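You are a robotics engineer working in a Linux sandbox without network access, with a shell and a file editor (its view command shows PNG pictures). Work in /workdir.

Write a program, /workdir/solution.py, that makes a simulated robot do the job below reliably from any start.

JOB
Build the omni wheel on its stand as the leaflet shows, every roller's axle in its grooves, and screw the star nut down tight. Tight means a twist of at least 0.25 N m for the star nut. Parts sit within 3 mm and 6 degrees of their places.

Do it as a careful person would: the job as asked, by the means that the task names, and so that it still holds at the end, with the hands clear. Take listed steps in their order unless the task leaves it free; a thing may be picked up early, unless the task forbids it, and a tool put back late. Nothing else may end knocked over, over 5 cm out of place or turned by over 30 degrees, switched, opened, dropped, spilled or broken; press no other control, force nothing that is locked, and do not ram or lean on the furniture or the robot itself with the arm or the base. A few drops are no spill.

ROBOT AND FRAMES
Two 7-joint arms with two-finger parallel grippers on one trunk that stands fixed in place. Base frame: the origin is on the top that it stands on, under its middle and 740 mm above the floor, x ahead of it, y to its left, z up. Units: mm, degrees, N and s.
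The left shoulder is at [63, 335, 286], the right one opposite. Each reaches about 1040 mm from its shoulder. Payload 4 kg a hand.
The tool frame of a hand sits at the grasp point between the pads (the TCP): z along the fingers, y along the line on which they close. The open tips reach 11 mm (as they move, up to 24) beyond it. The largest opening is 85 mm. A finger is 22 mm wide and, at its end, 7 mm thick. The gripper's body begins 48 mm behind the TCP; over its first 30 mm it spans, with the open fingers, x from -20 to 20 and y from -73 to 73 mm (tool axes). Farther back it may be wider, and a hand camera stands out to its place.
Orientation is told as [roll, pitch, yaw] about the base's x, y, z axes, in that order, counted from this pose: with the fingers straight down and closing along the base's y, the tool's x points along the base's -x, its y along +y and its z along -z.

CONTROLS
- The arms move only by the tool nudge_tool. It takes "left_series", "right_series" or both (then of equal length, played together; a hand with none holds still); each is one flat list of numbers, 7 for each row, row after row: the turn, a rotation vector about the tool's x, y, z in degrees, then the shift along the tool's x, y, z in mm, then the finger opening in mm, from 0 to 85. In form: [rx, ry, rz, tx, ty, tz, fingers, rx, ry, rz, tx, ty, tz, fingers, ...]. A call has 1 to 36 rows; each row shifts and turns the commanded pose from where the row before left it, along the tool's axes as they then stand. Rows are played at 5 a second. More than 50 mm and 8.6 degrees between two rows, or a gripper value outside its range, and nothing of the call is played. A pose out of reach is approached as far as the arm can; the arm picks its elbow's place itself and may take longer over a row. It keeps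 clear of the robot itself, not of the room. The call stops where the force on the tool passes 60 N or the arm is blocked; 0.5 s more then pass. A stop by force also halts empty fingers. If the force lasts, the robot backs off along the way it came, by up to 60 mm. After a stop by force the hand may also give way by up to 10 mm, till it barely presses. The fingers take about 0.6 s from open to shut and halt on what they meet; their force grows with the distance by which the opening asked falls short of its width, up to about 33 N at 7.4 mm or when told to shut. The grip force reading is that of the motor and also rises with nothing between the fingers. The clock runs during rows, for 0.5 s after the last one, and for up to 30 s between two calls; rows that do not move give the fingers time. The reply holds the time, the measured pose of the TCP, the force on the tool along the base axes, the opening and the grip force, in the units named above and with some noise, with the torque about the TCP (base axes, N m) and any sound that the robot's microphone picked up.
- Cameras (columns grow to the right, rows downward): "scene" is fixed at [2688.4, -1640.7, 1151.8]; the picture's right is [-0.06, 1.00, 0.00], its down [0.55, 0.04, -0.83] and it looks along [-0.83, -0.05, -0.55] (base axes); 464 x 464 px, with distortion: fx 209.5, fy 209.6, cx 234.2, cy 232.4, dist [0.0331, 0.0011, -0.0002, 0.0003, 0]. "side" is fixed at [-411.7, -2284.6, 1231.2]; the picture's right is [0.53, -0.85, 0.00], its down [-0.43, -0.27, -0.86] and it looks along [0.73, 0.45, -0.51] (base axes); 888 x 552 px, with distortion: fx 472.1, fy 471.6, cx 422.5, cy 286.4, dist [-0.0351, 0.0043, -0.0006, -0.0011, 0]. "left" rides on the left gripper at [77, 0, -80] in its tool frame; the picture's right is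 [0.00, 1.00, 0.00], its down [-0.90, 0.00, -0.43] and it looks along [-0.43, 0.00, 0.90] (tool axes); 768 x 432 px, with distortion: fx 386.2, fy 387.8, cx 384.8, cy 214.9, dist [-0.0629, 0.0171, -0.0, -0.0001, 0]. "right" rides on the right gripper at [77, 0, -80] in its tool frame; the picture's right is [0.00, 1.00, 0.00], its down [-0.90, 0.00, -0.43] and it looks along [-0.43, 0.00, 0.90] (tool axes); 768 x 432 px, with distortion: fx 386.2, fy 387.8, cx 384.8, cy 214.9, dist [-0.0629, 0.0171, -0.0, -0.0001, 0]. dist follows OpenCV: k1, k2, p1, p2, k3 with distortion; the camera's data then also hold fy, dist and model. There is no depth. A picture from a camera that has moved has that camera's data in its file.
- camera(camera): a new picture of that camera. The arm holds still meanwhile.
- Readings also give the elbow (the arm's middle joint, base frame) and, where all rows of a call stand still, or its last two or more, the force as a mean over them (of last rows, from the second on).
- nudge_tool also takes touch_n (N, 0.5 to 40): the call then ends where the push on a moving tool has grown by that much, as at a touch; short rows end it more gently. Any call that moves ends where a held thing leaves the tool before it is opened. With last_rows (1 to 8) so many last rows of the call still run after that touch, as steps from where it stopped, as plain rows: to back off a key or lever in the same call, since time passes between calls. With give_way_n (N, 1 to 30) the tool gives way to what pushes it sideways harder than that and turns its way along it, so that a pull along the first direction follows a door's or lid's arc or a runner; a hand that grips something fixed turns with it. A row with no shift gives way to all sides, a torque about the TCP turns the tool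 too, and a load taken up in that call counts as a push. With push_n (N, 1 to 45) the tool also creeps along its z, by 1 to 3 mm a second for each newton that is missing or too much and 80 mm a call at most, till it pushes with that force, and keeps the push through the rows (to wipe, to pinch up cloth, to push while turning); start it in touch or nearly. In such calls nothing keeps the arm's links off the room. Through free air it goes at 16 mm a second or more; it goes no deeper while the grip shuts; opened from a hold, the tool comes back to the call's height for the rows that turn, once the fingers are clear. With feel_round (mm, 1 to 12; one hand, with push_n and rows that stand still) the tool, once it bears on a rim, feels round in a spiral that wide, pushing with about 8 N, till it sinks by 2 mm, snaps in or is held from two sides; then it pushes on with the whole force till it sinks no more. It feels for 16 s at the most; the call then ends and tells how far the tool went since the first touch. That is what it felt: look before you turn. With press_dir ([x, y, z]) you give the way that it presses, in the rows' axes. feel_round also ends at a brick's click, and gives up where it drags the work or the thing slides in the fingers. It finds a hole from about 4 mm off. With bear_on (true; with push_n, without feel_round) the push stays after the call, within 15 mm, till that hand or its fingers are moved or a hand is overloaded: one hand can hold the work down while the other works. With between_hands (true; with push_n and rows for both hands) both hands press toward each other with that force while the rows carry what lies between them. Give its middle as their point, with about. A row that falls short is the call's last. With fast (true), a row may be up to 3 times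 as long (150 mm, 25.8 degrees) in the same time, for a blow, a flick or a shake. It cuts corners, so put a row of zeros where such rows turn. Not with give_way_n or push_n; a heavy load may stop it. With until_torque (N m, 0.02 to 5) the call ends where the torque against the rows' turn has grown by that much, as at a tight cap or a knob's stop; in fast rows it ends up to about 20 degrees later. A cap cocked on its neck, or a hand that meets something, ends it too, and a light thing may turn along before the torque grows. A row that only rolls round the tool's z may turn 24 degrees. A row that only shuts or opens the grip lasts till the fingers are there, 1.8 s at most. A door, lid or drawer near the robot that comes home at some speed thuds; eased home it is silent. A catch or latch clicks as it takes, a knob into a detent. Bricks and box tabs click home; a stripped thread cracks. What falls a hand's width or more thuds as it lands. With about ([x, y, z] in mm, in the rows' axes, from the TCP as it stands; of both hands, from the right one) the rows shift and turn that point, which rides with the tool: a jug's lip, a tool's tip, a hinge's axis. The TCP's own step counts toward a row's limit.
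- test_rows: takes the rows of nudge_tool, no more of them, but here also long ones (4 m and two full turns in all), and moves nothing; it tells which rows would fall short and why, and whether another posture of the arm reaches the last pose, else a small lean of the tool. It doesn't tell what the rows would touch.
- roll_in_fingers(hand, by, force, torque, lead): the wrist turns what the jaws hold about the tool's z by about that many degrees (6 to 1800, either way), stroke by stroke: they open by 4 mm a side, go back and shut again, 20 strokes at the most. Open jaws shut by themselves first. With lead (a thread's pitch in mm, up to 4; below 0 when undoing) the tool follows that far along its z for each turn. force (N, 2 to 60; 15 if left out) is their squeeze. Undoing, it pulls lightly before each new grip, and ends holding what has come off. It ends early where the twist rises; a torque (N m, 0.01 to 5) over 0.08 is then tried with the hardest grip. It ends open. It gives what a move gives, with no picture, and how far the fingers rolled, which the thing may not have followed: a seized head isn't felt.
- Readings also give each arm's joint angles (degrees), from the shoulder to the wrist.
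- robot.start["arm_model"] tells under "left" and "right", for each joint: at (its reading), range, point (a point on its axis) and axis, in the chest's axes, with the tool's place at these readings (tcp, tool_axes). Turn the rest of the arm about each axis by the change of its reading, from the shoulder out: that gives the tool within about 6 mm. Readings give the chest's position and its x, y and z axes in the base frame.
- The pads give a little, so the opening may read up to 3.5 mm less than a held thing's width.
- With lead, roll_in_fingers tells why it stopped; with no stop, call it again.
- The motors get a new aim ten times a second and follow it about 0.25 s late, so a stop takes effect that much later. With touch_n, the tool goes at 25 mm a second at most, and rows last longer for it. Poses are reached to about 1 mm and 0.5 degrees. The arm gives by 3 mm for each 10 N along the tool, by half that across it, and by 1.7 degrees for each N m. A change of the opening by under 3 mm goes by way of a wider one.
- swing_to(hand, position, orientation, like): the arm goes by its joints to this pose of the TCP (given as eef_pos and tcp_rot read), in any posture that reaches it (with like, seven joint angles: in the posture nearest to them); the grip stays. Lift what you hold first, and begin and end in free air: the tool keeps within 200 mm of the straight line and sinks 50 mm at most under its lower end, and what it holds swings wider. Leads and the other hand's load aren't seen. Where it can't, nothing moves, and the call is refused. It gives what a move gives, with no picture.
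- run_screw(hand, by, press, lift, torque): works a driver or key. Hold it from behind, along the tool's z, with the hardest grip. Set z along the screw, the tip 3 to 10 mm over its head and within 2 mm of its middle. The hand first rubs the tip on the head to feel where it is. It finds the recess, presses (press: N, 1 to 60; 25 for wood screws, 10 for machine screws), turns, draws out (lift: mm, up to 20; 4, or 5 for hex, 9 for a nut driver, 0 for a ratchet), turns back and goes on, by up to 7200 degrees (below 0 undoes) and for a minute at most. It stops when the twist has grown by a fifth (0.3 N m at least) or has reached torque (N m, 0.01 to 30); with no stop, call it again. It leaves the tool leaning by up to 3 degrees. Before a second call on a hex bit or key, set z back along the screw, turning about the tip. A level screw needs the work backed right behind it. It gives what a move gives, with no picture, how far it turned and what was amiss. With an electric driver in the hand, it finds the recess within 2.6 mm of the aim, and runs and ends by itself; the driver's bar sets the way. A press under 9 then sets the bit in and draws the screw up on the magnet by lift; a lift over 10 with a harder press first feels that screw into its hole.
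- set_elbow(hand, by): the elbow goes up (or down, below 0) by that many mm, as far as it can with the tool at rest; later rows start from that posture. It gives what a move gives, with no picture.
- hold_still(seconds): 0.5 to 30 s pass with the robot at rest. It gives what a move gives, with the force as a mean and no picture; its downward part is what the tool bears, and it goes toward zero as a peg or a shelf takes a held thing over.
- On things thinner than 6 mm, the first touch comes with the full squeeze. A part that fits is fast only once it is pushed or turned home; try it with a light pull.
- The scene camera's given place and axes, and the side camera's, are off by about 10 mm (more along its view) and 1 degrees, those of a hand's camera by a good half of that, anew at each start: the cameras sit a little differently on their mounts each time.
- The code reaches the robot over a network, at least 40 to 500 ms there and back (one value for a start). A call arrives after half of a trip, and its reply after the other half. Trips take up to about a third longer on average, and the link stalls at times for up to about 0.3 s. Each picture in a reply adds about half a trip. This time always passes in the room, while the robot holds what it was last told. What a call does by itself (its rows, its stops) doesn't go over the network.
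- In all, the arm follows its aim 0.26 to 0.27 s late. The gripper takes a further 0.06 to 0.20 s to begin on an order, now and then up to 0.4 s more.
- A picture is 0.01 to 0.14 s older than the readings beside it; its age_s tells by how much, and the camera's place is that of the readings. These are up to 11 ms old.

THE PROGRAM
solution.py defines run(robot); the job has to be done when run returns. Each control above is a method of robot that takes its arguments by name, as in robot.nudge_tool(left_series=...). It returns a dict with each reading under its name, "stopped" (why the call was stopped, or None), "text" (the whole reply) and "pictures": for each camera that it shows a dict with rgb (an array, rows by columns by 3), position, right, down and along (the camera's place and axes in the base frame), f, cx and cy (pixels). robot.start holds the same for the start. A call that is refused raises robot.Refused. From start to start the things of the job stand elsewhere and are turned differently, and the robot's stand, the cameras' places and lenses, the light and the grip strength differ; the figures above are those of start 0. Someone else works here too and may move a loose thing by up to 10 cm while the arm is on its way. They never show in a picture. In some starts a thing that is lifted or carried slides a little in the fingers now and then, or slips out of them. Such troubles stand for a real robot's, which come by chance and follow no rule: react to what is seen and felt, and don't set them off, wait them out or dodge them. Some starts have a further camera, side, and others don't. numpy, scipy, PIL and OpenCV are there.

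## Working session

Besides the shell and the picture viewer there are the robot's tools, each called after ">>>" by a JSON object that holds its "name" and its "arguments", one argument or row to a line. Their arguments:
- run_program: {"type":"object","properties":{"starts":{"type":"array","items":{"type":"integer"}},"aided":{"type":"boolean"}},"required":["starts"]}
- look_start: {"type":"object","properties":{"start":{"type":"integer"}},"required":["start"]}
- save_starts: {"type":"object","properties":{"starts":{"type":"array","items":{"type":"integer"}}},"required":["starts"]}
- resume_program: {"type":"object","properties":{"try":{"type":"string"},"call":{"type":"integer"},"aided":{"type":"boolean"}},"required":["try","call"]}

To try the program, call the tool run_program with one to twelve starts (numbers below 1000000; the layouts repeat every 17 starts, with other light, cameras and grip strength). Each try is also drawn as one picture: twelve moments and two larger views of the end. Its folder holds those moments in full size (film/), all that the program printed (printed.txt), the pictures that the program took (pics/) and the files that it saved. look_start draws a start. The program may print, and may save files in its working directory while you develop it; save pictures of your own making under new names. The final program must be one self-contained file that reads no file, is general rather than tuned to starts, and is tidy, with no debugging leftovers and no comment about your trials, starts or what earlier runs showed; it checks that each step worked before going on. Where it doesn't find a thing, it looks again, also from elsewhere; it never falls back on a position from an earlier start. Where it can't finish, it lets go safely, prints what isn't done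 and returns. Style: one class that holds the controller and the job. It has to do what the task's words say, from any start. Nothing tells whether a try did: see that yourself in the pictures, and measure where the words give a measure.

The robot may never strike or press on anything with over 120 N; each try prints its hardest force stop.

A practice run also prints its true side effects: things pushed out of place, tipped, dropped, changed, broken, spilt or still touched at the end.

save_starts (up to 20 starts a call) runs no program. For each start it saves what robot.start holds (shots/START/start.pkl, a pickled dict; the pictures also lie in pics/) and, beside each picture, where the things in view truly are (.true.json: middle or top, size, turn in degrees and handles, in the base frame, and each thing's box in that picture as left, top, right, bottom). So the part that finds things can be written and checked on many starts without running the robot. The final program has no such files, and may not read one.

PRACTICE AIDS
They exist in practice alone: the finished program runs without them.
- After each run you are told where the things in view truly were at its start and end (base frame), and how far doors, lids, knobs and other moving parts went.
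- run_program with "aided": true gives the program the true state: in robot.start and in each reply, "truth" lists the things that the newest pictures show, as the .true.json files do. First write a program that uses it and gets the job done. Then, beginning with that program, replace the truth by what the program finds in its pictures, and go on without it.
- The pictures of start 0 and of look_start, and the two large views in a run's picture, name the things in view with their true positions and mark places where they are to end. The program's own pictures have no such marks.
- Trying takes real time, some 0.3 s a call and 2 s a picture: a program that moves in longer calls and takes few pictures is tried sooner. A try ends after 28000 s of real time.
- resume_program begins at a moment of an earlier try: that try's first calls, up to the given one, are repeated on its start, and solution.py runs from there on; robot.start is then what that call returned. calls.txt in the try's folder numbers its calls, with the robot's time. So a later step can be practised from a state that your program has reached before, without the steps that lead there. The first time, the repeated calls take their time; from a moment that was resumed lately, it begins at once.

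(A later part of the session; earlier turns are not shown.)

```bash
cd /workdir && ls && wc -l src/*.py && cat src/a_vision.py
```

```text
dev
lg.py
mk.py
mos.py
mosaic0.py
ov.py
ov2.py
pic.py
pics
plan.py
runs
shots
show_true.py
sm.py
solution.py
src
st.py
start0
view
  476 src/a_vision.py
  830 src/b_robot.py
 1306 total
"""Builds the omni wheel on its stand with the right arm and its hand camera.

Parts are located by fitting their edges to pictures. Poses are 4 x 4 matrices in the base
frame; lengths are in mm and angles in degrees.
"""
import re
from contextlib import suppress
from itertools import product
from types import SimpleNamespace as Record

import cv2
import numpy as np

UP = np.array([0.0, 0.0, 1.0])


# ---------------------------------------------------------------- geometry

def rot(vector):
    return cv2.Rodrigues(np.radians(np.asarray(vector, float)))[0]


def rot_vector(matrix):
    return np.degrees(cv2.Rodrigues(np.ascontiguousarray(matrix[:3, :3]))[0].ravel())


def frame(position=(0, 0, 0), rotation=np.eye(3)):
    pose = np.eye(4)
    pose[:3, :3], pose[:3, 3] = rotation, position
    return pose


def turned(x=0.0, y=0.0, z=0.0):
    return frame(rotation=rot([x, y, z]))


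def nudged(step):
    return frame(step[:3], rot(step[3:6]))


def raised(pose, height):
    return frame(UP * height) @ pose


def at_height(pose, z):
    return raised(pose, z - pose[2, 3])


def inv(pose):
    return frame(-pose[:3, :3].T @ pose[:3, 3], pose[:3, :3].T)


def put(pose, points):
    return points @ pose[:3, :3].T + pose[:3, 3]


def norm(vectors):
    return np.linalg.norm(vectors, axis=-1)


def unit(vectors):
    return vectors / (norm(vectors)[..., None] + 1e-12)


def wrap(angle, period=360.0):
    return (angle + period / 2) % period - period / 2


def heading(vector):
    return np.degrees(np.arctan2(vector[1], vector[0]))


def angle_between(a, b):
    return np.degrees(np.arccos(np.clip(unit(a) @ unit(b), -1, 1)))


def tilt(pose):
    return angle_between(pose[:3, 2], UP)


def gap(a, b):
    """Distance and angle between two poses."""
    return norm(a[:3, 3] - b[:3, 3]), norm(rot_vector(inv(a) @ b))


def levelled(pose):
    return frame(pose[:3, 3], rot([0, 0, heading(pose[:3, 1]) - 90]))


# ---------------------------------------------------------------- shapes of the parts

def ring(radius, count=72):
    angles = np.linspace(0, 2 * np.pi, count, endpoint=False)
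    return np.c_[np.cos(angles), np.sin(angles)] * np.reshape(radius, (-1, 1))


def square(half):
    return np.array([[1, 1], [-1, 1], [-1, -1], [1, -1]]) * float(half)


def plate_outline(turn, grooves):
    """Four roller pockets, the first facing `turn`, with or without the axle grooves."""
    side = [(29.2, 11.7), (32.6, 23.35)]
    if grooves:
        side += [(42.0, 23.35), (42.0, 32.0), (50.35, 32.0), (50.35, 23.35)]
    side = np.array(side)
    arc = np.radians(np.linspace(22.5, 67.5, 13))
    quarter = np.vstack([side[::-1] * [1, -1], [[28.1, 0]], side,
                         np.c_[np.cos(arc), np.sin(arc)] * 60.95])
    return np.vstack([quarter @ rot([0, 0, turn + 90 * k])[:2, :2].T for k in range(4)])


def prism_edges(outline, low, high, faces=("top", "bottom", "walls"), spacing=2.5):
    """Edge samples as rows of point, tangent, two face normals and a flag for smooth edges."""
    sides = np.roll(outline, -1, axis=0) - outline
    along = np.c_[unit(sides), np.zeros(len(sides))]
    out = np.cross(along, UP)
    rows = []

    def shares(length):
        count = max(1, round(length / spacing))
        return (np.arange(count) + 0.5) / count

    for i, corner in enumerate(outline):
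        for face, z, normal in (("top", high, UP), ("bottom", low, -UP)):
            if face in faces:
                rows += [[*(corner + s * sides[i]), z, *along[i], *out[i], *normal, 0]
                         for s in shares(norm(sides[i]))]
        if "walls" in faces and np.cross(along[i - 1], along[i])[2] > 1e-6:
            smooth = along[i - 1] @ along[i] > 0.85
            rows += [[*corner, low + s * (high - low), *UP, *out[i - 1], *out[i], smooth]
                     for s in shares(high - low)]
    return np.array(rows, float).reshape(-1, 13)


def layered(layers):
    """Tells which points lie in a stack of layers, each (low, high, outline, holes...)."""
    cell = 0.25
    half = max(abs(layer[2]).max() for layer in layers) + 1
    size = int(2 * half / cell) + 2
    levels = sorted({z for layer in layers for z in layer[:2]})
    filled = np.zeros((len(levels) + 1, size, size), bool)
    for low, high, *outlines in layers:
        polygons = [np.round((o + half) / cell * 16).astype(np.int32) for o in outlines]
        mask = cv2.fillPoly(np.zeros((size, size), np.uint8), polygons, 1, shift=4)
        filled[levels.index(low) + 1:levels.index(high) + 1] |= mask > 0

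    def inside(points):
        ij = np.clip(np.round((points[..., :2] + half) / cell).astype(int), 0, size - 1)
        return filled[np.searchsorted(levels, points[..., 2]), ij[..., 1], ij[..., 0]]
    return inside


def shape(name, edges, inside, outline, level, flips=(), **more):
    """A part's edges and volume; `outline` is what it looks like from above, at `level`.

    Its `sides` are the part as it should lie and, for a plate, overturned with the same outline on top.
    """
    edges = np.vstack(edges)
    return Record(name=name, points=edges[:, :3], tangents=edges[:, 3:6], face_a=edges[:, 6:9],
                  face_b=edges[:, 9:12], smooth=edges[:, 12] > 0, inside=inside, level=level,
                  outline=prism_edges(outline, 0, 0, ("top",), 1.0), sides=[frame(), *flips], **more)


def plate_shape(name, colour, height, decks, stagger=0):
    """A plate made of decks (low, high, outline, grooved outline or None) round the square hole."""
    hole = square(6.3)[::-1]
    edges, layers = [prism_edges(hole, 0, height, ("top", "bottom"))], []
    for low, high, outline, grooved in decks:
        if grooved is None:
            edges.append(prism_edges(outline, low, high))
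            layers.append((low, high, outline, hole))
        else:
            edges += [prism_edges(grooved, low, high, ("top",)),
                      prism_edges(outline, low, high, ("bottom", "walls"))]
            layers += [(low, high - 7, outline, hole), (high - 7, high, grooved, hole)]
    _, level, outline, grooved = [deck for deck in decks if abs(deck[2]).max() > 50][-1]
    flip = frame(UP * level) @ turned(z=stagger) @ turned(x=180)
    return shape(name, edges, layered(layers), outline if grooved is None else grooved, level, [flip],
                 colour=colour, period=90, core=24, radius=61, height=height)


def stand_shape():
    layers = [(0, 14, square(69.9)), (14, 35.6, ring(15.6)), (35.6, 41.1, ring(24.95)),
              (41.1, 116.2, square(6)), (116.2, 137.5, ring(3.6, 24))]
    faces = [("top", "walls"), ("walls",), ("top", "bottom", "walls"), ("walls",), ("top", "walls")]
    edges = [prism_edges(outline, low, high, f) for (low, high, outline), f in zip(layers, faces)]
    return shape("stand", edges, layered(layers), square(70), 14,
                 colour="grey", period=90, core=60, radius=99, height=14)


def nut_shape():
    angles = np.linspace(0, 2 * np.pi, 96, endpoint=False)
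    star, hole = ring(19.3 + 2.94 * np.cos(6 * angles), 96), ring(4.6, 24)[::-1]
    edges = [prism_edges(star, 6, 18.7), prism_edges(hole, 0, 18.7, ("top",))]
    return shape("star nut", edges, layered([(6, 18.7, star, hole)]), star, 17,
                 colour="black", period=60, core=14, radius=23, height=19)


def roller_shape():
    """A barrel on an axle along y, with its origin in the middle."""
    def girth(y):
        return np.where(abs(y) <= 21.7, 16.3 - 4.0 * (y / 21.7) ** 2, 3.0)

    def inside(points):
        return (abs(points[..., 1]) < 31) & (norm(points[..., ::2]) < girth(points[..., 1]))

    def round_at(angles, y):
        return np.c_[np.cos(angles), np.full(len(angles), y), np.sin(angles)]

    angles, half_step = np.linspace(0, 2 * np.pi, 72, endpoint=False), np.pi / 72
    stub = np.linspace(23.5, 29.5, 5)
    edges = []
    for y in np.r_[np.linspace(-20, 20, 27), stub, -stub]:
        slope = (girth(y + 0.5) - girth(y - 0.5))
        edges.append(np.c_[round_at(angles, y / girth(y)) * girth(y),
                           unit(round_at(angles, 0) * slope + [0, 1, 0]),
                           unit(round_at(angles - half_step, -slope)),
                           unit(round_at(angles + half_step, -slope)), np.ones(72)])
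    for end in (-1, 1):
        edges.append(np.c_[round_at(angles, 0) * girth(21.7) + [0, 21.7 * end, 0],
                           round_at(angles + np.pi / 2, 0), unit(round_at(angles, 0.37 * end)),
                           np.tile([0, end, 0, 1], (72, 1))][::2])
    ys = np.linspace(-21.7, 21.7, 9)
    outline = np.vstack([np.c_[girth(ys), ys], np.c_[-girth(ys), -ys]])
    return shape("roller", edges, inside, outline, 0,
                 colour="black", period=180, core=12, radius=32, height=16)


STAND, NUT, ROLLER = stand_shape(), nut_shape(), roller_shape()
BOTTOM = plate_shape("orange plate", "orange", 18,
                     [(0, 17.9, plate_outline(0, False), plate_outline(0, True))])
MIDDLE = plate_shape("white plate", "white", 36,
                     [(0, 14.45, plate_outline(0, False), None),
                      (14.45, 35.95, plate_outline(45, False), plate_outline(45, True))], stagger=45)
TOP = plate_shape("yellow plate", "yellow", 23.45,
                  [(0, 11.45, plate_outline(45, False), None), (11.45, 23.45, ring(18.95), None)])


def finger_reach(opening):
    """How far the finger tips stand beyond the TCP; they swing forward as they close."""
    return np.sqrt(57.5 ** 2 - (opening / 2 - 5.7) ** 2) - 33.2


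def finger_boxes(opening):
    """Both fingers with their links, as (low corner, high corner) in the tool frame."""
    tip, half = finger_reach(opening), opening / 2
    boxes = [((-11, half, tip - 38), (11, half + 8, tip)),
             ((-11, half, tip - 38), (11, half + 14, tip - 18)),
             ((-19, half - 4, -80), (19, min(half + 34, 73), tip - 36))]
    boxes += [((low[0], -high[1], low[2]), (high[0], -low[1], high[2])) for low, high in boxes]
    return np.array(boxes, float)


# ---------------------------------------------------------------- pictures

def make_view(picture, hand, opening):
    u, _, vt = np.linalg.svd(np.array([picture[k] for k in ("right", "down", "along")]).T)
    image = cv2.GaussianBlur(np.asarray(picture["rgb"], np.float32)[..., :3], (0, 0), 0.7)
    return Record(image=image, pose=frame(picture["position"], u @ vt), hand=hand, opening=opening,
                  focal=np.array([picture["f"], picture.get("fy", picture["f"])]),
                  centre=np.array([picture["cx"], picture["cy"]]),
                  lens=np.array(picture.get("dist", np.zeros(5)), float), field=None)


def project(view, points):
    """Pixels of points given in the camera's frame."""
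    depth = np.maximum(points[..., 2], 1.0)
    x, y = np.clip(points[..., 0] / depth, -1.8, 1.8), np.clip(points[..., 1] / depth, -1.8, 1.8)
    k1, k2, p1, p2, k3 = view.lens
    r2 = x * x + y * y
    gain = 1 + r2 * (k1 + r2 * (k2 + r2 * k3))
    return np.stack([x * gain + 2 * p1 * x * y + p2 * (r2 + 2 * x * x),
                     y * gain + p1 * (r2 + 2 * y * y) + 2 * p2 * x * y], -1) * view.focal + view.centre


def in_sight(view, camera, points, margin):
    """Which points are inside the picture and not behind a finger grown by `margin`."""
    pixels = project(view, put(inv(camera), points))
    clear = np.all((pixels > 5) & (pixels < np.array(view.image.shape[1::-1]) - 6), axis=-1)
    eye = (inv(view.hand) @ camera)[:3, 3]
    rays = put(inv(view.hand), points) - eye + 1e-9
    for low, high in finger_boxes(view.opening):
        a, b = (low - margin - eye) / rays, (high + margin - eye) / rays
        enter, leave = np.minimum(a, b).max(-1), np.maximum(a, b).min(-1)
        clear &= ~((enter < leave) & (enter < 1) & (leave > 0))
    return clear


def facing_edges(part, pose, camera):
    """Indices of the edge samples turned towards the camera, and all samples' lines of sight."""
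    sight = unit((inv(pose) @ camera)[:3, 3] - part.points)
    a, b = (sight * part.face_a).sum(1), (sight * part.face_b).sum(1)
    return np.flatnonzero(np.where(part.smooth, a * b < 0, np.maximum(a, b) > 0.1)), sight


def visible_edges(part, pose, view, camera, others):
    """Indices of the edge samples that should show; `others` are (part, pose) that may hide them."""
    index, sight = facing_edges(part, pose, camera)
    index = index[in_sight(view, camera, put(pose, part.points[index]), 1.5)]
    start = part.points[index] + 0.5 * unit(part.face_a[index] + part.face_b[index])
    steps = np.r_[np.arange(0.5, 12, 0.8), np.arange(12, 170, 2.5)]
    rays = start[:, None] + sight[index][:, None] * steps[:, None]
    hidden = part.inside(rays).any(1)
    for other, other_pose in others:
        hidden |= other.inside(put(inv(other_pose) @ pose, rays)).any(1)
    return index[~hidden]


def direction_field(image, contrast, blur):
    """Doubled-angle unit vectors across the edges of a picture; faint edges count for less."""
    dx = cv2.Sobel(image, cv2.CV_32F, 1, 0, scale=0.125)
    dy = cv2.Sobel(image, cv2.CV_32F, 0, 1, scale=0.125)
    xx, yy, xy = (dx * dx).sum(2), (dy * dy).sum(2), (dx * dy).sum(2)
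    strength = xx + yy
    scale = strength + contrast ** 2 + 0.15 * cv2.dilate(strength, np.ones((5, 5), np.uint8))
    return cv2.GaussianBlur(np.dstack([(xx - yy) / scale, 2 * xy / scale]), (0, 0), blur)


def doubled(normals):
    return np.c_[normals[:, 0] ** 2 - normals[:, 1] ** 2, 2 * normals[:, 0] * normals[:, 1]]


def best_shift(view, pixels, normals, reach):
    """The shift in the picture that lays the most samples on edges of their direction."""
    if view.field is None:
        view.field = direction_field(view.image, 4.0, 1.5)
    span = np.arange(-reach, reach + 1, 2)
    shifts = np.stack(np.meshgrid(span, span), -1).reshape(-1, 2)
    some = slice(None, None, len(pixels) // 300 + 1)
    at = np.clip(np.round(pixels[some][None] + shifts[:, None]).astype(int),
                 0, np.array(view.image.shape[1::-1]) - 1)
    score = (view.field[at[..., 1], at[..., 0]] * doubled(normals[some])).sum(2).mean(1)
    return shifts[np.argmax(score - 0.05 * norm(shifts) / reach)]


def match_edges(part, index, in_camera, view, reach, slack=0):
    """Looks across each sample for an edge within `reach` pixels, after a shift of up to `slack`."""
    points = part.points[index]
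    pixels = project(view, put(in_camera, points))
    along = unit(project(view, put(in_camera, points + 0.1 * part.tangents[index])) - pixels)
    normals = along[:, ::-1] * [-1, 1]
    if slack:
        pixels = pixels + best_shift(view, pixels, normals, slack)
    offsets = np.arange(-reach - 1.5, reach + 1.51, 0.5)
    profile = 0
    for aside in (-1.5, 0, 1.5):
        at = (pixels + aside * along)[:, None] + offsets[:, None] * normals[:, None]
        profile = profile + cv2.remap(view.image, at.astype(np.float32), None, cv2.INTER_CUBIC,
                                      borderMode=cv2.BORDER_REPLICATE) / 3
    slope = norm(profile[:, 4:] - profile[:, :-4]) / 2
    offsets, middle = offsets[3:-3], slope[:, 1:-1]
    peaks = (middle >= slope[:, :-2]) & (middle > slope[:, 2:]) & (middle > 2.0)
    score = peaks * np.sqrt(middle) / (1 + (offsets / (0.6 * reach)) ** 2)
    rows, best = np.arange(len(index)), score.argmax(1)
    before, peak, after = (slope[rows, best + k] for k in range(3))
    offset = offsets[best] + 0.25 * (before - after) / np.minimum(before - 2 * peak + after, -1e-6)
    found = score[rows, best] > 0
    return Record(points=points[found], normals=normals[found],
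                  pixels=(pixels + offset[:, None] * normals)[found],
                  weights=np.minimum(peak[found] / 12, 1))


def fit(part, guess, spread, views, mount, others=(), slack=0, reach=8, mount_spread=None):
    """Fits a part's pose to the edges in the views, and with `mount_spread` the camera mount too.

    `spread` says how far the guess may be off along and about the part's axes. The result's
    support is the share of the expected edges that the worst view shows in their place; `shown`
    is the share of its edges that nothing hides in the last view.
    """
    free = 6 if mount_spread is None else 12
    stiffness = 1 / np.r_[spread, np.ones(6) if mount_spread is None else mount_spread][:free] ** 2
    state = np.zeros(12)

    def placed(view, values):
        return inv(view.pose @ mount @ nudged(values[6:])) @ guess @ nudged(values)

    def misfit(view, edges, values):
        pixels = project(view, put(placed(view, values), edges.points))
        return ((pixels - edges.pixels) * edges.normals).sum(1)

    for width in np.round(np.geomspace(reach, 2.5, 7) * 2) / 2:
        matches = []
        for view in views:
            camera = view.pose @ mount @ nudged(state[6:])
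            index = visible_edges(part, guess @ nudged(state), view, camera, others)
            if len(index) < 15:
                return Record(pose=guess, mount=mount, support=0.0, shown=0.0)
            edges = match_edges(part, index, placed(view, state), view, width, slack)
            matches.append((view, edges, len(index)))
        for round_ in range(3):
            matrix, vector = np.diag(stiffness), -stiffness * state[:free]
            for view, edges, count in matches:
                errors = misfit(view, edges, state)
                slopes = np.stack([misfit(view, edges, state + step) - errors
                                   for step in np.eye(12)[:free] * 1e-3], 1) * 1e3
                soft = width / 4 + (slack if round_ == 0 else 0)
                weights = edges.weights / (1 + (errors / soft) ** 2) * min(1, 100 / count) * 8 / width
                matrix += slopes.T @ (slopes * weights[:, None])
                vector -= slopes.T @ (weights * errors)
            state[:free] += np.linalg.solve(matrix, vector)
        slack = 0
    support = min((abs(misfit(view, edges, state)) < 1.0).sum() / count
                  for view, edges, count in matches)
    pose = guess @ nudged(state)
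    return Record(pose=pose, mount=mount @ nudged(state[6:]), support=support,
                  shown=len(index) / len(facing_edges(part, pose, camera)[0]))


def plan_image(view, camera, area, level, cell):
    """The picture as seen from straight above at one height, and which of its pixels count."""
    x, y = np.meshgrid(np.arange(*area[0], cell), np.arange(*area[1], cell))
    points = np.dstack([x, y, np.full(x.shape, level)]).astype(float)
    blur = 0.4 * cell * view.focal[0] / max(camera[2, 3] - level, 60)
    pixels = project(view, put(inv(camera), points)).astype(np.float32)
    image = cv2.remap(cv2.GaussianBlur(view.image, (0, 0), blur), pixels, None, cv2.INTER_LINEAR,
                      borderMode=cv2.BORDER_REPLICATE)
    seen = in_sight(view, camera, points[::4, ::4], 2.0).repeat(4, 0).repeat(4, 1)
    return image, seen[:x.shape[0], :x.shape[1]], points


def bench_colour(view, area):
    """The bench top's colour, taken from the brighter half of a wide view."""
    image, seen, _ = plan_image(view, view.pose, area, 0, 4)
    pixels = image[seen] + 1
    return np.median(pixels[pixels.min(1) >= np.median(pixels.min(1))], axis=0)


def has_colour(image, colour, bench):
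    """Pixels of a part's colour, judged against the colour of the grey bench top."""
    red, green, blue = np.moveaxis((image + 1) / bench, -1, 0)
    most, least = np.maximum(np.maximum(red, green), blue), np.minimum(np.minimum(red, green), blue)
    return {"orange": (red > 1.6 * green) & (red > 2 * blue),
            "yellow": (green > 1.6 * blue) & (red < 1.65 * green) & (red > green),
            "white": (least > 0.65) & (least > 0.75 * most),
            "grey": (most < 0.85) & (least > 0.7 * most),
            "black": (most < 0.65) & (blue < 1.35 * red + 0.02) & (red < 1.5 * blue + 0.02)}[colour]


def colour_share(part, pose, view, camera, bench):
    """How much of the middle of a part at `pose` shows the part's colour."""
    flat = np.vstack([ring(part.core * share, 24) for share in (0.5, 0.7, 0.9)])
    points = put(pose, np.c_[flat, np.full(len(flat), part.level)])
    points = points[in_sight(view, camera, points, 1.0)]
    columns, rows = np.round(project(view, put(inv(camera), points))).astype(int).T
    return has_colour(view.image[rows, columns], part.colour, bench).sum() / max(len(points), 20)


def spot(part, view, camera, area, base, bench, count):
    """Likely poses, best first, of a part that lies about level with its origin at height `base`."""
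    cell = 2 if part.radius > 40 else 1
    image, seen, points = plan_image(view, camera, area, base + part.level, cell)
    coloured = (has_colour(image, part.colour, bench) & seen).astype(np.float32)
    coloured = cv2.blur(coloured, (int(1.6 * part.core / cell),) * 2) > 0.55
    if not coloured.any():
        return []
    half = int(part.radius / cell) + 2
    crop = tuple(slice(max(i.min() - half, 0), i.max() + half) for i in np.nonzero(coloured))
    field = (direction_field(image, 3.0, 1.0) * seen[..., None])[crop]
    best, best_turn = np.full(field.shape[:2], -1.0), np.zeros(field.shape[:2])
    for turn in np.arange(0, part.period, min(6, 240 / part.radius)):
        spin = rot([0, 0, turn])
        at = np.round(part.outline[:, :3] @ spin.T / cell).astype(int) + half
        kernel = np.zeros((2 * half + 1, 2 * half + 1, 2), np.float32)
        np.add.at(kernel, (at[:, 1], at[:, 0]), doubled(part.outline[:, 6:9] @ spin.T) / len(at))
        score = sum(cv2.filter2D(field[..., k], -1, kernel[..., k], borderType=cv2.BORDER_CONSTANT)
                    for k in range(2))
        best_turn[score > best] = turn
        best = np.maximum(best, score)
    best[~coloured[crop]] = -1
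    poses = []
    while len(poses) < count and best.max() > 0.12:
        at = np.unravel_index(best.argmax(), best.shape)
        poses.append(frame([*points[crop][at][:2], base], rot([0, 0, best_turn[at]])))
        cv2.circle(best, (int(at[1]), int(at[0])), 2 * min(part.core, 20) // cell, -1, -1)
    return poses
```

```bash
cd /workdir && cat mk.py && sed -n 1,420p src/b_robot.py
```

```text
"""mk.py final | dev [experiment.py [run call]...]"""
import sys,pickle,base64,glob,re
s=open('src/a_vision.py').read()+open('src/b_robot.py').read()
if sys.argv[1]!='final':
    s+=open('dev/tail.py').read()
    if len(sys.argv)>2: s+=open(sys.argv[2]).read()
    saved={}
    for run,c in zip(sys.argv[3::2],sys.argv[4::2]):
        f=sorted(glob.glob(f'runs/{run}*/**/log.pkl',recursive=True))[0]; c=int(c)
        t=[float(l.split()[1]) for l in open(f.replace('log.pkl','calls.txt')) if l.split()[0]==str(c)][0]
        saved[t]=(c,base64.b64encode(pickle.load(open(f,'rb'))[1][c]))
    if saved: s+=f"\nSTATE={saved!r}\n"
compile(s,'solution.py','exec'); open('solution.py','w').write(s)


# ---------------------------------------------------------------- the hand

FINGERS_DOWN = np.diag([1.0, -1.0, -1.0])
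HAND_BOXES = np.array([((-20, -73, -78), (20, 73, -48)), ((-60, -45, -125), (45, 45, -78)),
                       ((-45, -45, -310), (45, 45, -125)), ((45, -45, -110), (100, 45, -68))], float)


def hand_axes(azimuth, lean):
    """The tool's axes with its camera side towards `azimuth` and its fingers leaning that way."""
    return rot([0, 0, azimuth]) @ rot([0, -lean, 0]) @ FINGERS_DOWN


def euler_angles(pose):
    """Roll, pitch and yaw of a tool, as the robot tells them."""
    axes = pose[:3, :3] * [-1, 1, -1]
    return [float(heading(axes[2, :0:-1])), float(-np.degrees(np.arcsin(axes[2, 0]))),
            float(heading(axes[:, 0]))]


def backed(pose, distance):
    return pose @ frame([0, 0, -distance])


def route(start, goal):
    """Poses on the straight way to a goal, no more than a row apart."""
    shift, turn = goal[:3, 3] - start[:3, 3], rot_vector(inv(start) @ goal)
    count = int(max(norm(shift) / 42, norm(turn) / 8)) + 1
    return [frame(start[:3, 3] + share * shift, start[:3, :3] @ rot(share * turn))
            for share in np.arange(1, count + 1) / count]


def hand_points(opening, margin):
    """Points spread through the hand grown by `margin`, closest together in the fingers."""
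    clouds = []
    for boxes, spacing in ((finger_boxes(opening), 6), (HAND_BOXES, 11)):
        for low, high in boxes:
            axes = [np.linspace(a - margin, b + margin, int((b - a) / spacing) + 2)
                    for a, b in zip(low, high)]
            clouds.append(np.stack(np.meshgrid(*axes), -1).reshape(-1, 3))
    return np.vstack(clouds)


def grips(width, doubt, opening, azimuths, leans, band=None, side=frame(), detours=0, rests=((0, 0),)):
    """Ways to hold a part that lies on one `side`, each with the tool's pose in the part's frame.

    `width` lies between the pads, give or take `doubt`, and the hand comes with `opening`. The pads
    keep within the heights of `band`, or else take the part's origin. With `detours`, the part has
    to be laid down and taken anew that many times. Each of `rests` is a way to lay it down: how far
    beyond a free place, and by how much the hand leans further for it.
    """
    ways = []
    for azimuth, lean in product(azimuths, leans):
        axes, slope = hand_axes(azimuth, lean), np.radians(lean)
        tips = 7.5 * axes[:, 2]
        if band is not None:
            low, high = band
            tips = rot(UP * azimuth) @ [(high - low) * np.tan(slope) / 2, 0, low + 11 * abs(np.sin(slope))]
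        ways.append(Record(pose=side @ frame(tips - finger_reach(width) * axes[:, 2], axes), lean=lean,
                           width=width, doubt=doubt, opening=opening, detours=detours,
                           rests=[frame([beyond, 0, 95], hand_axes(0, lean + by)) for beyond, by in rests]))
    return ways


def righting_grips(plate, first_azimuth, leans, band, rest):
    """Grips to set an overturned plate on its rim or, where there is no room for that, to move it clear."""
    pockets, overturned = range(first_azimuth, 360, 90), plate.sides[1]
    return (grips(58, 4, 74, pockets, leans, band, overturned, detours=1, rests=[rest])
            + grips(58, 4, 74, pockets, (0, 15, 30), band, overturned, detours=2))


FAR_LEANS = (0, 15, 25, *range(35, 71, 5))
GRIPS = {
    BOTTOM.name: grips(58, 4, 74, range(0, 360, 90), (30, 35, 40), band=(3, 18))
    + grips(58, 4, 74, range(0, 360, 90), (0, 15), band=(3, 18), detours=1)
    + righting_grips(BOTTOM, 0, (-30, -35), band=(3, 18), rest=(50, 90)),
    MIDDLE.name: grips(58, 4, 74, range(45, 360, 90), range(0, 41, 10), band=(19, 36))
    + righting_grips(MIDDLE, 45, (-40, -45), band=(23, 36), rest=(15, 122)),
    TOP.name: grips(38, 4, 56, range(0, 360, 30), FAR_LEANS, band=(13.5, 23.5))
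    + righting_grips(TOP, 45, (-30, -35), band=(-3, 11.5), rest=(50, 92)),
    NUT.name: grips(39.6, 3, 58, range(0, 360, 60), FAR_LEANS, band=(5, 19)),
    ROLLER.name: grips(62, 1.3, 76, (0, 180), (0, 10, 20, 30, 40, 45, 50), rests=[(0, 0), (0, 30)])
    + grips(32, 3, 48, (90, 270), (0, 15, 30, 45), detours=1),
}


# ---------------------------------------------------------------- the job

WORK_AREA = ((100, 1080), (-440, 80))
SURVEY = np.array([(560, -200), (760, -200), (270, -210)])
SURVEY_SHIFTS = ((0, 0), (40, 90), (-30, -70))
FLOORS = (7, 25, 45)
TRAVEL_HEIGHT, STAND_OFF = 225, 85
COLLISION_COST, DETOUR_COST = 200, 150
BOARD_TOP, COLLAR_TOP, POST_TOP, THREAD_TOP, STUD_TOP = 10.0, 41.8, 117.8, 128.0, 138.0
AXLE_RADIUS, AXLE_DEPTH, BARREL_RADIUS = 46.2, 4.2, 16.3
PITCH = 1.25
TIGHT, TWIST = 0.25, 0.8  # N m: what the job asks for, and what the wrist is told to reach


class Mishap(Exception):
    """A step went other than planned and can be tried again."""


class Unfinished(Exception):
    """A step of the job cannot be done."""


class WheelBuilder:
    def __init__(self, robot):
        self.robot, self.reading = robot, robot.start
        self.opening = {"left": 85.0, "right": 85.0}
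        arm = robot.start["arm_model"]["right"]
        shoulder, elbow, wrist = np.array(arm["point"])[[1, 3, 5]]
        self.shoulder = shoulder + robot.start["chest position"]
        self.links = norm(np.array([elbow - shoulder, wrist - elbow, arm["tcp"] - wrist]))
        self.camera_on_hand = inv(self.hand()) @ make_view(robot.start["pictures"]["right"], None, 0).pose
        self.mount = np.eye(4)
        self.bench = self.stand = self.held = None
        self.loose, self.built, self.vacant = [], [], []

    # ------------------------------------------------------------ moving

    def hand(self, side="right"):
        roll, pitch, yaw = self.reading[f"{side}_tcp_rot"]
        axes = rot([0, 0, yaw]) @ rot([0, pitch, 0]) @ rot([roll, 0, 0]) @ np.diag([-1.0, 1.0, -1.0])
        return frame(self.reading[f"{side}_eef_pos"], axes)

    def width(self):
        return self.reading["right_grip_width"]

    def force(self):
        return np.array(self.reading["right_wrist_force"])

    def posture(self, pose):
        """The right arm's joint angles at a pose, with the elbow up, and how far it is stretched."""
        upper, fore, hand = self.links
        line = pose[:3, 3] - hand * pose[:3, 2] - self.shoulder
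        stretch, across = norm(line), unit(np.cross(UP, line))
        along = min((stretch ** 2 + upper ** 2 - fore ** 2) / (2 * stretch), upper)
        elbow = along * unit(line) + np.sqrt(upper ** 2 - along ** 2) * np.cross(unit(line), across)
        forearm = unit(line - elbow)
        hinge = np.cross(forearm, pose[:3, 2])
        joints = [heading(line), heading([elbow @ UP, np.cross(UP, elbow) @ across]), 0.0,
                  angle_between(elbow, forearm),
                  heading([hinge @ across, np.cross(hinge, across) @ forearm]),
                  angle_between(forearm, pose[:3, 2]),
                  heading([-hinge @ pose[:3, 1], hinge @ pose[:3, 0]])]
        return np.array(joints), stretch

    def strain(self, pose):
        """Grows as a pose nears the limits of the arm or the leaflet's side of the bench."""
        joints, stretch = self.posture(pose)
        twist, bend, roll = abs(joints[4:])
        x, y, z = put(pose, np.array([[100, 0, -80], [0, 73, -48], [0, -73, -48], [0, 0, -280]])).T
        excess = [(stretch - 690) / 2, (stretch - 725) * 10, (290 - stretch) / 2, 22 - bend, bend - 103,
                  (twist - 65) / 4, (roll - 150) / 6, *(y + 20 - 0.36 * z)[x < 790] / 6]
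        return (np.maximum(excess, 0) ** 2).sum()

    def order(self, control, **arguments):
        """Calls a control; tells whether it ran to its end, and notices a part slipping out."""
        self.reading = control(**arguments)
        stop = self.reading["stopped"] or ""
        if self.held is not None and self.held.firm:
            if "left the tool" in stop or abs(self.width() - self.held.width) > 2.5:
                raise Mishap(f"the {self.held.part.name} slipped")
        return not stop and "out of reach" not in self.reading["text"]

    def play(self, path, rest=0, side="right", **options):
        """Plays one row for each pose and then `rest` still ones; tells whether nothing stopped it."""
        poses = [self.hand(side), *path]
        poses += poses[-1:] * rest
        steps = [inv(a) @ b for a, b in zip(poses, poses[1:])]
        rows = [[*rot_vector(step).round(4), *step[:3, 3].round(4), self.opening[side]] for step in steps]
        calls = [{f"{side}_series": np.ravel(rows[i:i + 36]).tolist()} for i in range(0, len(rows), 36)]
        return all(self.order(self.robot.nudge_tool, **series, **options) for series in calls)

    def move(self, goal, rest=2, **options):
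        return self.play(route(self.hand(), goal), rest, **options)

    def feel(self, goal, force):
        """Creeps towards a pose; tells whether it got there without a touch of that force."""
        return self.move(goal, rest=0, touch_n=force)

    def swing(self, goal, joints, side="right"):
        """Goes to a pose by the joints; tells whether the robot found a way."""
        try:
            self.order(self.robot.swing_to, hand=side, position=goal[:3, 3].tolist(),
                       orientation=euler_angles(goal), like=np.clip(joints, -170, 170).tolist())
        except self.robot.Refused:
            return False
        return True

    def cross(self, goal):
        """Swings to a pose, if need be by way of an upright one with the wrist rolled half way."""
        joints = self.posture(goal)[0]
        if self.swing(goal, joints):
            return
        roll = (self.reading["right_joint angles"][6] + joints[6]) / 2
        place = (self.hand()[:3, 3] + goal[:3, 3]) / 2 + UP * 40
        half_way = min((frame(place, hand_axes(azimuth, 0)) for azimuth in range(0, 360, 10)),
                       key=lambda pose: abs(self.posture(pose)[0][6] - roll))
        for pose in (half_way, goal):
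            if not self.swing(pose, self.posture(pose)[0]):
                self.move(pose, rest=0)

    def rise(self):
        if self.hand()[2, 3] < TRAVEL_HEIGHT - 10:
            self.move(at_height(self.hand(), TRAVEL_HEIGHT), rest=0)

    def travel(self, goal):
        """Goes to a pose in free air, crossing above everything on the bench."""
        distance, angle = gap(self.hand(), goal)
        if distance > 40 or angle > 20:
            above = at_height(goal, max(goal[2, 3], TRAVEL_HEIGHT))
            self.rise()
            self.cross(above)
            if gap(self.hand(), above)[0] > 40:
                raise Mishap("the arm was stopped on its way")
        self.move(goal, rest=3)
        if gap(self.hand(), goal)[0] > 15:
            raise Mishap("the arm did not get to its place")

    def settle(self, goal, tolerance, tries=12):
        """Aims anew until the hand is within `tolerance` along and about the goal's axes, or presses."""
        for attempt in range(tries):
            error = inv(self.hand()) @ goal
            error = np.r_[error[:3, 3], rot_vector(error)]
            if np.all(abs(error) < np.array(tolerance) * (1 + attempt / 15)) or norm(self.force()) > 7:
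                return
            self.move(self.hand() @ nudged(error * np.where(abs(error) > 2, 0.9, 0.5)), rest=1)

    def set_fingers(self, opening):
        self.opening["right"] = float(opening)
        self.play([], rest=3)

    def park_left_arm(self):
        """Takes the left hand over the leaflet, its elbow upright and so clear of the wall."""
        start, mirror = self.hand("left"), np.diag([1.0, -1.0, 1.0, 1.0])
        self.play(route(start, at_height(start, max(start[2, 3], 335))), side="left")
        aside = frame([480, 250, 380], hand_axes(195, 0))
        if not self.swing(aside, self.posture(mirror @ aside @ mirror)[0], "left"):
            self.play(route(self.hand("left"), aside), side="left")

    # ------------------------------------------------------------ looking

    def look(self):
        view = make_view(self.robot.camera(camera="right")["pictures"]["right"], None, self.width())
        view.hand = view.pose @ inv(self.camera_on_hand)
        return view

    def gaze(self, point, azimuth, lean, distance):
        """The hand's pose that has `point` in the middle of the picture."""
        pose = frame(rotation=hand_axes(azimuth, lean))
        return frame(point - put(pose @ self.camera_on_hand, UP * distance)) @ pose

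    def look_down_at(self, x, y, z=0, distance=440):
        """A wide view from whichever side is easiest on the arm."""
        poses = [(self.gaze(np.array([x, y, z]), azimuth, lean, distance),
                  abs(azimuth) / 30 + abs(lean - 25) / 5)
                 for azimuth in (0, 90, -90) for lean in (5, 15, 25, 35, 45)]
        self.opening["right"] = 85.0
        self.travel(min(poses, key=lambda entry: self.strain(entry[0]) + entry[1])[0])
        return self.look()

    def obstacles(self, but=None):
        things = [(STAND, self.stand)] if self.stand is not None else []
        return things + [(item.part, item.pose) for item in self.built + self.loose if item is not but]

    def refit(self, part, guess, views, spread, but=None, slack=12):
        """The fit of a part near `guess`, or None unless edges and colour bear it out."""
        if part is ROLLER:
            spread = [*spread[:4], 0.01, spread[5]]
        others = self.obstacles(but)
        if self.held is not None:
            others.append((self.held.part, views[-1].hand @ self.held.pose))
        others = [(other, pose) for other, pose in others if norm(pose[:2, 3] - guess[:2, 3]) < 150
                  and (other.colour != part.colour or gap(pose, guess)[0] > 25)]
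        result = fit(part, guess, spread, views, self.mount, others, slack, 8 if slack else 4)
        camera = views[-1].pose @ self.mount
        if part.colour == "black" and colour_share(part, result.pose, views[-1], camera, self.bench) < 0.7:
            return None
        return result if result.support > (0.6 if len(views) == 1 else 0.45) else None

    def is_plausible(self, part, result):
        """Whether a loose part shows plainly, and is no shadow under a plate or in a pocket."""
        if result is None or result.shown < 0.6:
            return False
        if part.colour != "black":
            return True
        place, turn = result.pose[:3, 3], heading(result.pose[:3, 0])
        pockets = [self.pocket(plate, angle) for plate in self.plates() for angle in range(0, 360, 45)]
        in_pocket = any(norm(place[:2] - pocket[:2, 3]) < 12
                        and abs(wrap(turn - heading(pocket[:3, 0]), 180)) < 20 for pocket in pockets)
        in_plate = any(norm(place[:2] - pose[:2, 3]) < plate.radius
                       and place[2] < pose[2, 3] + plate.height + 8
                       for plate, pose in self.obstacles() if plate in (BOTTOM, MIDDLE, TOP))
        return place[2] + part.level > 11 and not in_plate and not (in_pocket and part is ROLLER)

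    def recognise(self, part, guess, views, spread, but=None, slack=0, steep=False):
        """Fits a loose part near `guess`; where that does not convince, also as leaning on an edge.

        A plate counts as seen from its underside only where that fits clearly better.
        """
        plain = [self.refit(part, guess @ side, views, spread, but, slack) for side in part.sides]
        leans = ring(500 / part.radius, 6)
        if part is ROLLER:
            leans = leans[::3] if len(views) > 1 and not any(plain) else []
        elif any(result.support > 0.8 for result in filter(None, plain)):
            leans = []
        elif steep and part is not NUT:
            leans, slack = [*leans, *ring(20, 8), *ring(35, 10), *ring(55, 12)], 15
        pivot = frame(UP * part.level)
        level = levelled(min((guess @ side for side in part.sides), key=tilt) @ pivot)
        leaning = [self.refit(part, level @ turned(x, y) @ inv(pivot) @ side, views,
                              [*spread[:3], 5, 5, spread[5]], but, slack)
                   for (x, y), side in product(leans, part.sides)]
        scored = [(result.support + bonus - 0.08 * ((inv(result.pose) @ views[-1].pose)[2, 3] < 0), result)
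                  for results, bonus in ((plain, 0.05), (leaning, 0)) for result in results
                  if self.is_plausible(part, result)]
        return max(scored, key=lambda entry: entry[0], default=(0, None))[1]

    def note(self, part, view, area=WORK_AREA, floor=FLOORS[0]):
        """Adds to the loose parts those of one kind that a view shows lying at about height `floor`."""
        base, count, spread = floor, 3, [5, 5, 8, 4, 4, 5]
        if part is ROLLER:
            base, count, spread = floor + 19, 12, [5, 5, 1.5, 0.2, 0.2, 5]
        for guess in spot(part, view, view.pose @ self.mount, area, base, self.bench, count):
            result = self.recognise(part, guess, [view], spread, steep=floor > FLOORS[0])
            if result is None:
                continue
            worth = result.support + result.shown / 2 - gap(result.pose, view.pose)[0] / 1000
            rivals = [item for item in self.loose
                      if item.part.colour == part.colour and gap(item.pose, result.pose)[0] < 30]
            if all(worth > item.worth for item in rivals):
                self.forget(rivals)
                self.loose.append(Record(part=part, pose=result.pose, worth=worth))

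    def forget(self, items):
        self.loose = [item for item in self.loose if all(item is not other for other in items)]

    def calibrate(self, part, pose, views, stations, others=()):
        """Fits a part and the camera's true place on the hand to pairs of views from several sides."""
        result = Record(pose=pose, mount=self.mount)
        for azimuth, lean, distance in stations:
            station = self.gaze(put(result.pose, UP * 30), azimuth, lean, distance)
            for aside in (-0.3, 0.3):
                self.travel(station @ frame([0, aside * distance, 0]))
                views = views + [self.look()]
                for slack in (30, 4):
                    result = fit(part, result.pose, [6, 6, 1, 0.3, 0.3, 3], views, result.mount, others,
                                 slack, mount_spread=[3, 3, 5, 0.5, 0.5, 0.5])
        return result

    def find_stand(self):
        """Finds the stand with a camera whose place on the hand is at first known only roughly."""
        for x, y in np.vstack([SURVEY[:2] + shift for shift in SURVEY_SHIFTS]):
            view = self.look_down_at(x, y)
            if self.bench is None:
                self.bench = bench_colour(view, WORK_AREA)
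            mounts = [frame(UP * forward) for forward in range(-24, 25, 8)]
            fits = [fit(STAND, guess, [5, 5, 2, 0.5, 0.5, 4], [view], mount, reach=5) for mount in mounts
                    for guess in spot(STAND, view, view.pose @ mount, WORK_AREA, 0, self.bench, 1)]
            best = max(fits, key=lambda result: result.support, default=None)
            if best is not None and best.support > 0.5:
                self.mount = best.mount
                stations = (0, 0, 300), (-100, 0, 280), (110, 20, 280)
                result = self.calibrate(STAND, best.pose, [view], stations)
                if result.support > 0.5:
                    self.stand, self.mount = levelled(at_height(result.pose, 0)), result.mount
                    return
        raise Unfinished("the stand was not found")

    def has_loose(self, part):
        return any(item.part is part for item in self.loose)

    def survey(self, parts, shift=(0, 0)):
        """Looks over the bench; parts that do not lie on it are looked for on top of other things."""
        views = [self.look_down_at(x, y) for x, y in SURVEY + shift]
        for floor in FLOORS:
            for view in views:
                for part in parts:
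                    self.note(part, view, floor=floor)
            parts = [part for part in parts if not self.has_loose(part)]

    def follow_stand(self):
        """Returns a view of the stand; if it was pushed, all that is built has gone along with it."""
        top = ([Record(part=STAND, pose=self.stand)] + self.plates())[-1]
        view, shifts = self.look_down_at(*self.stand[:2, 3], 60, 370), [np.eye(4)]
        for guess in spot(top.part, view, view.pose @ self.mount, self.around_stand(190),
                          top.pose[2, 3], self.bench, 1):
            turn = wrap(heading(guess[:3, 0]) - heading(top.pose[:3, 0]), 90)
            shifts.append(frame(guess[:3, 3], rot(UP * turn)) @ frame(-top.pose[:3, 3]))
        best = max((fit(STAND, shift @ self.stand, [5, 5, 0.2, 0.1, 0.1, 4], [view], self.mount,
                        [(item.part, shift @ item.pose) for item in self.built], 10) for shift in shifts),
                   key=lambda result: result.support)
        if best.support > 0.5 and max(gap(best.pose, self.stand)) > 1.5:
            shift = levelled(at_height(best.pose, 0)) @ inv(self.stand)
            self.stand = shift @ self.stand
            for item in self.built:
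                item.pose = shift @ item.pose
        return view

    def around_stand(self, reach):
        return self.stand[:2, 3:] + [-reach, reach]

    def search(self, part):
        """Looks afresh for the loose parts of one kind, also on top of what is built."""
        self.forget([item for item in self.loose if item.part is part])
        view, top = self.follow_stand(), self.next_seat()[2, 3]
        for floor in [top - 3] if part is ROLLER else np.arange(top, THREAD_TOP, 15):
            self.note(part, view, self.around_stand(130), floor)
        self.survey([part])

    # ------------------------------------------------------------ picking up and letting go

    def crowding(self, poses, opening, but=None):
        """Grows as the hand at any of these poses comes near the bench or a known part."""
        cost = 0.0
```

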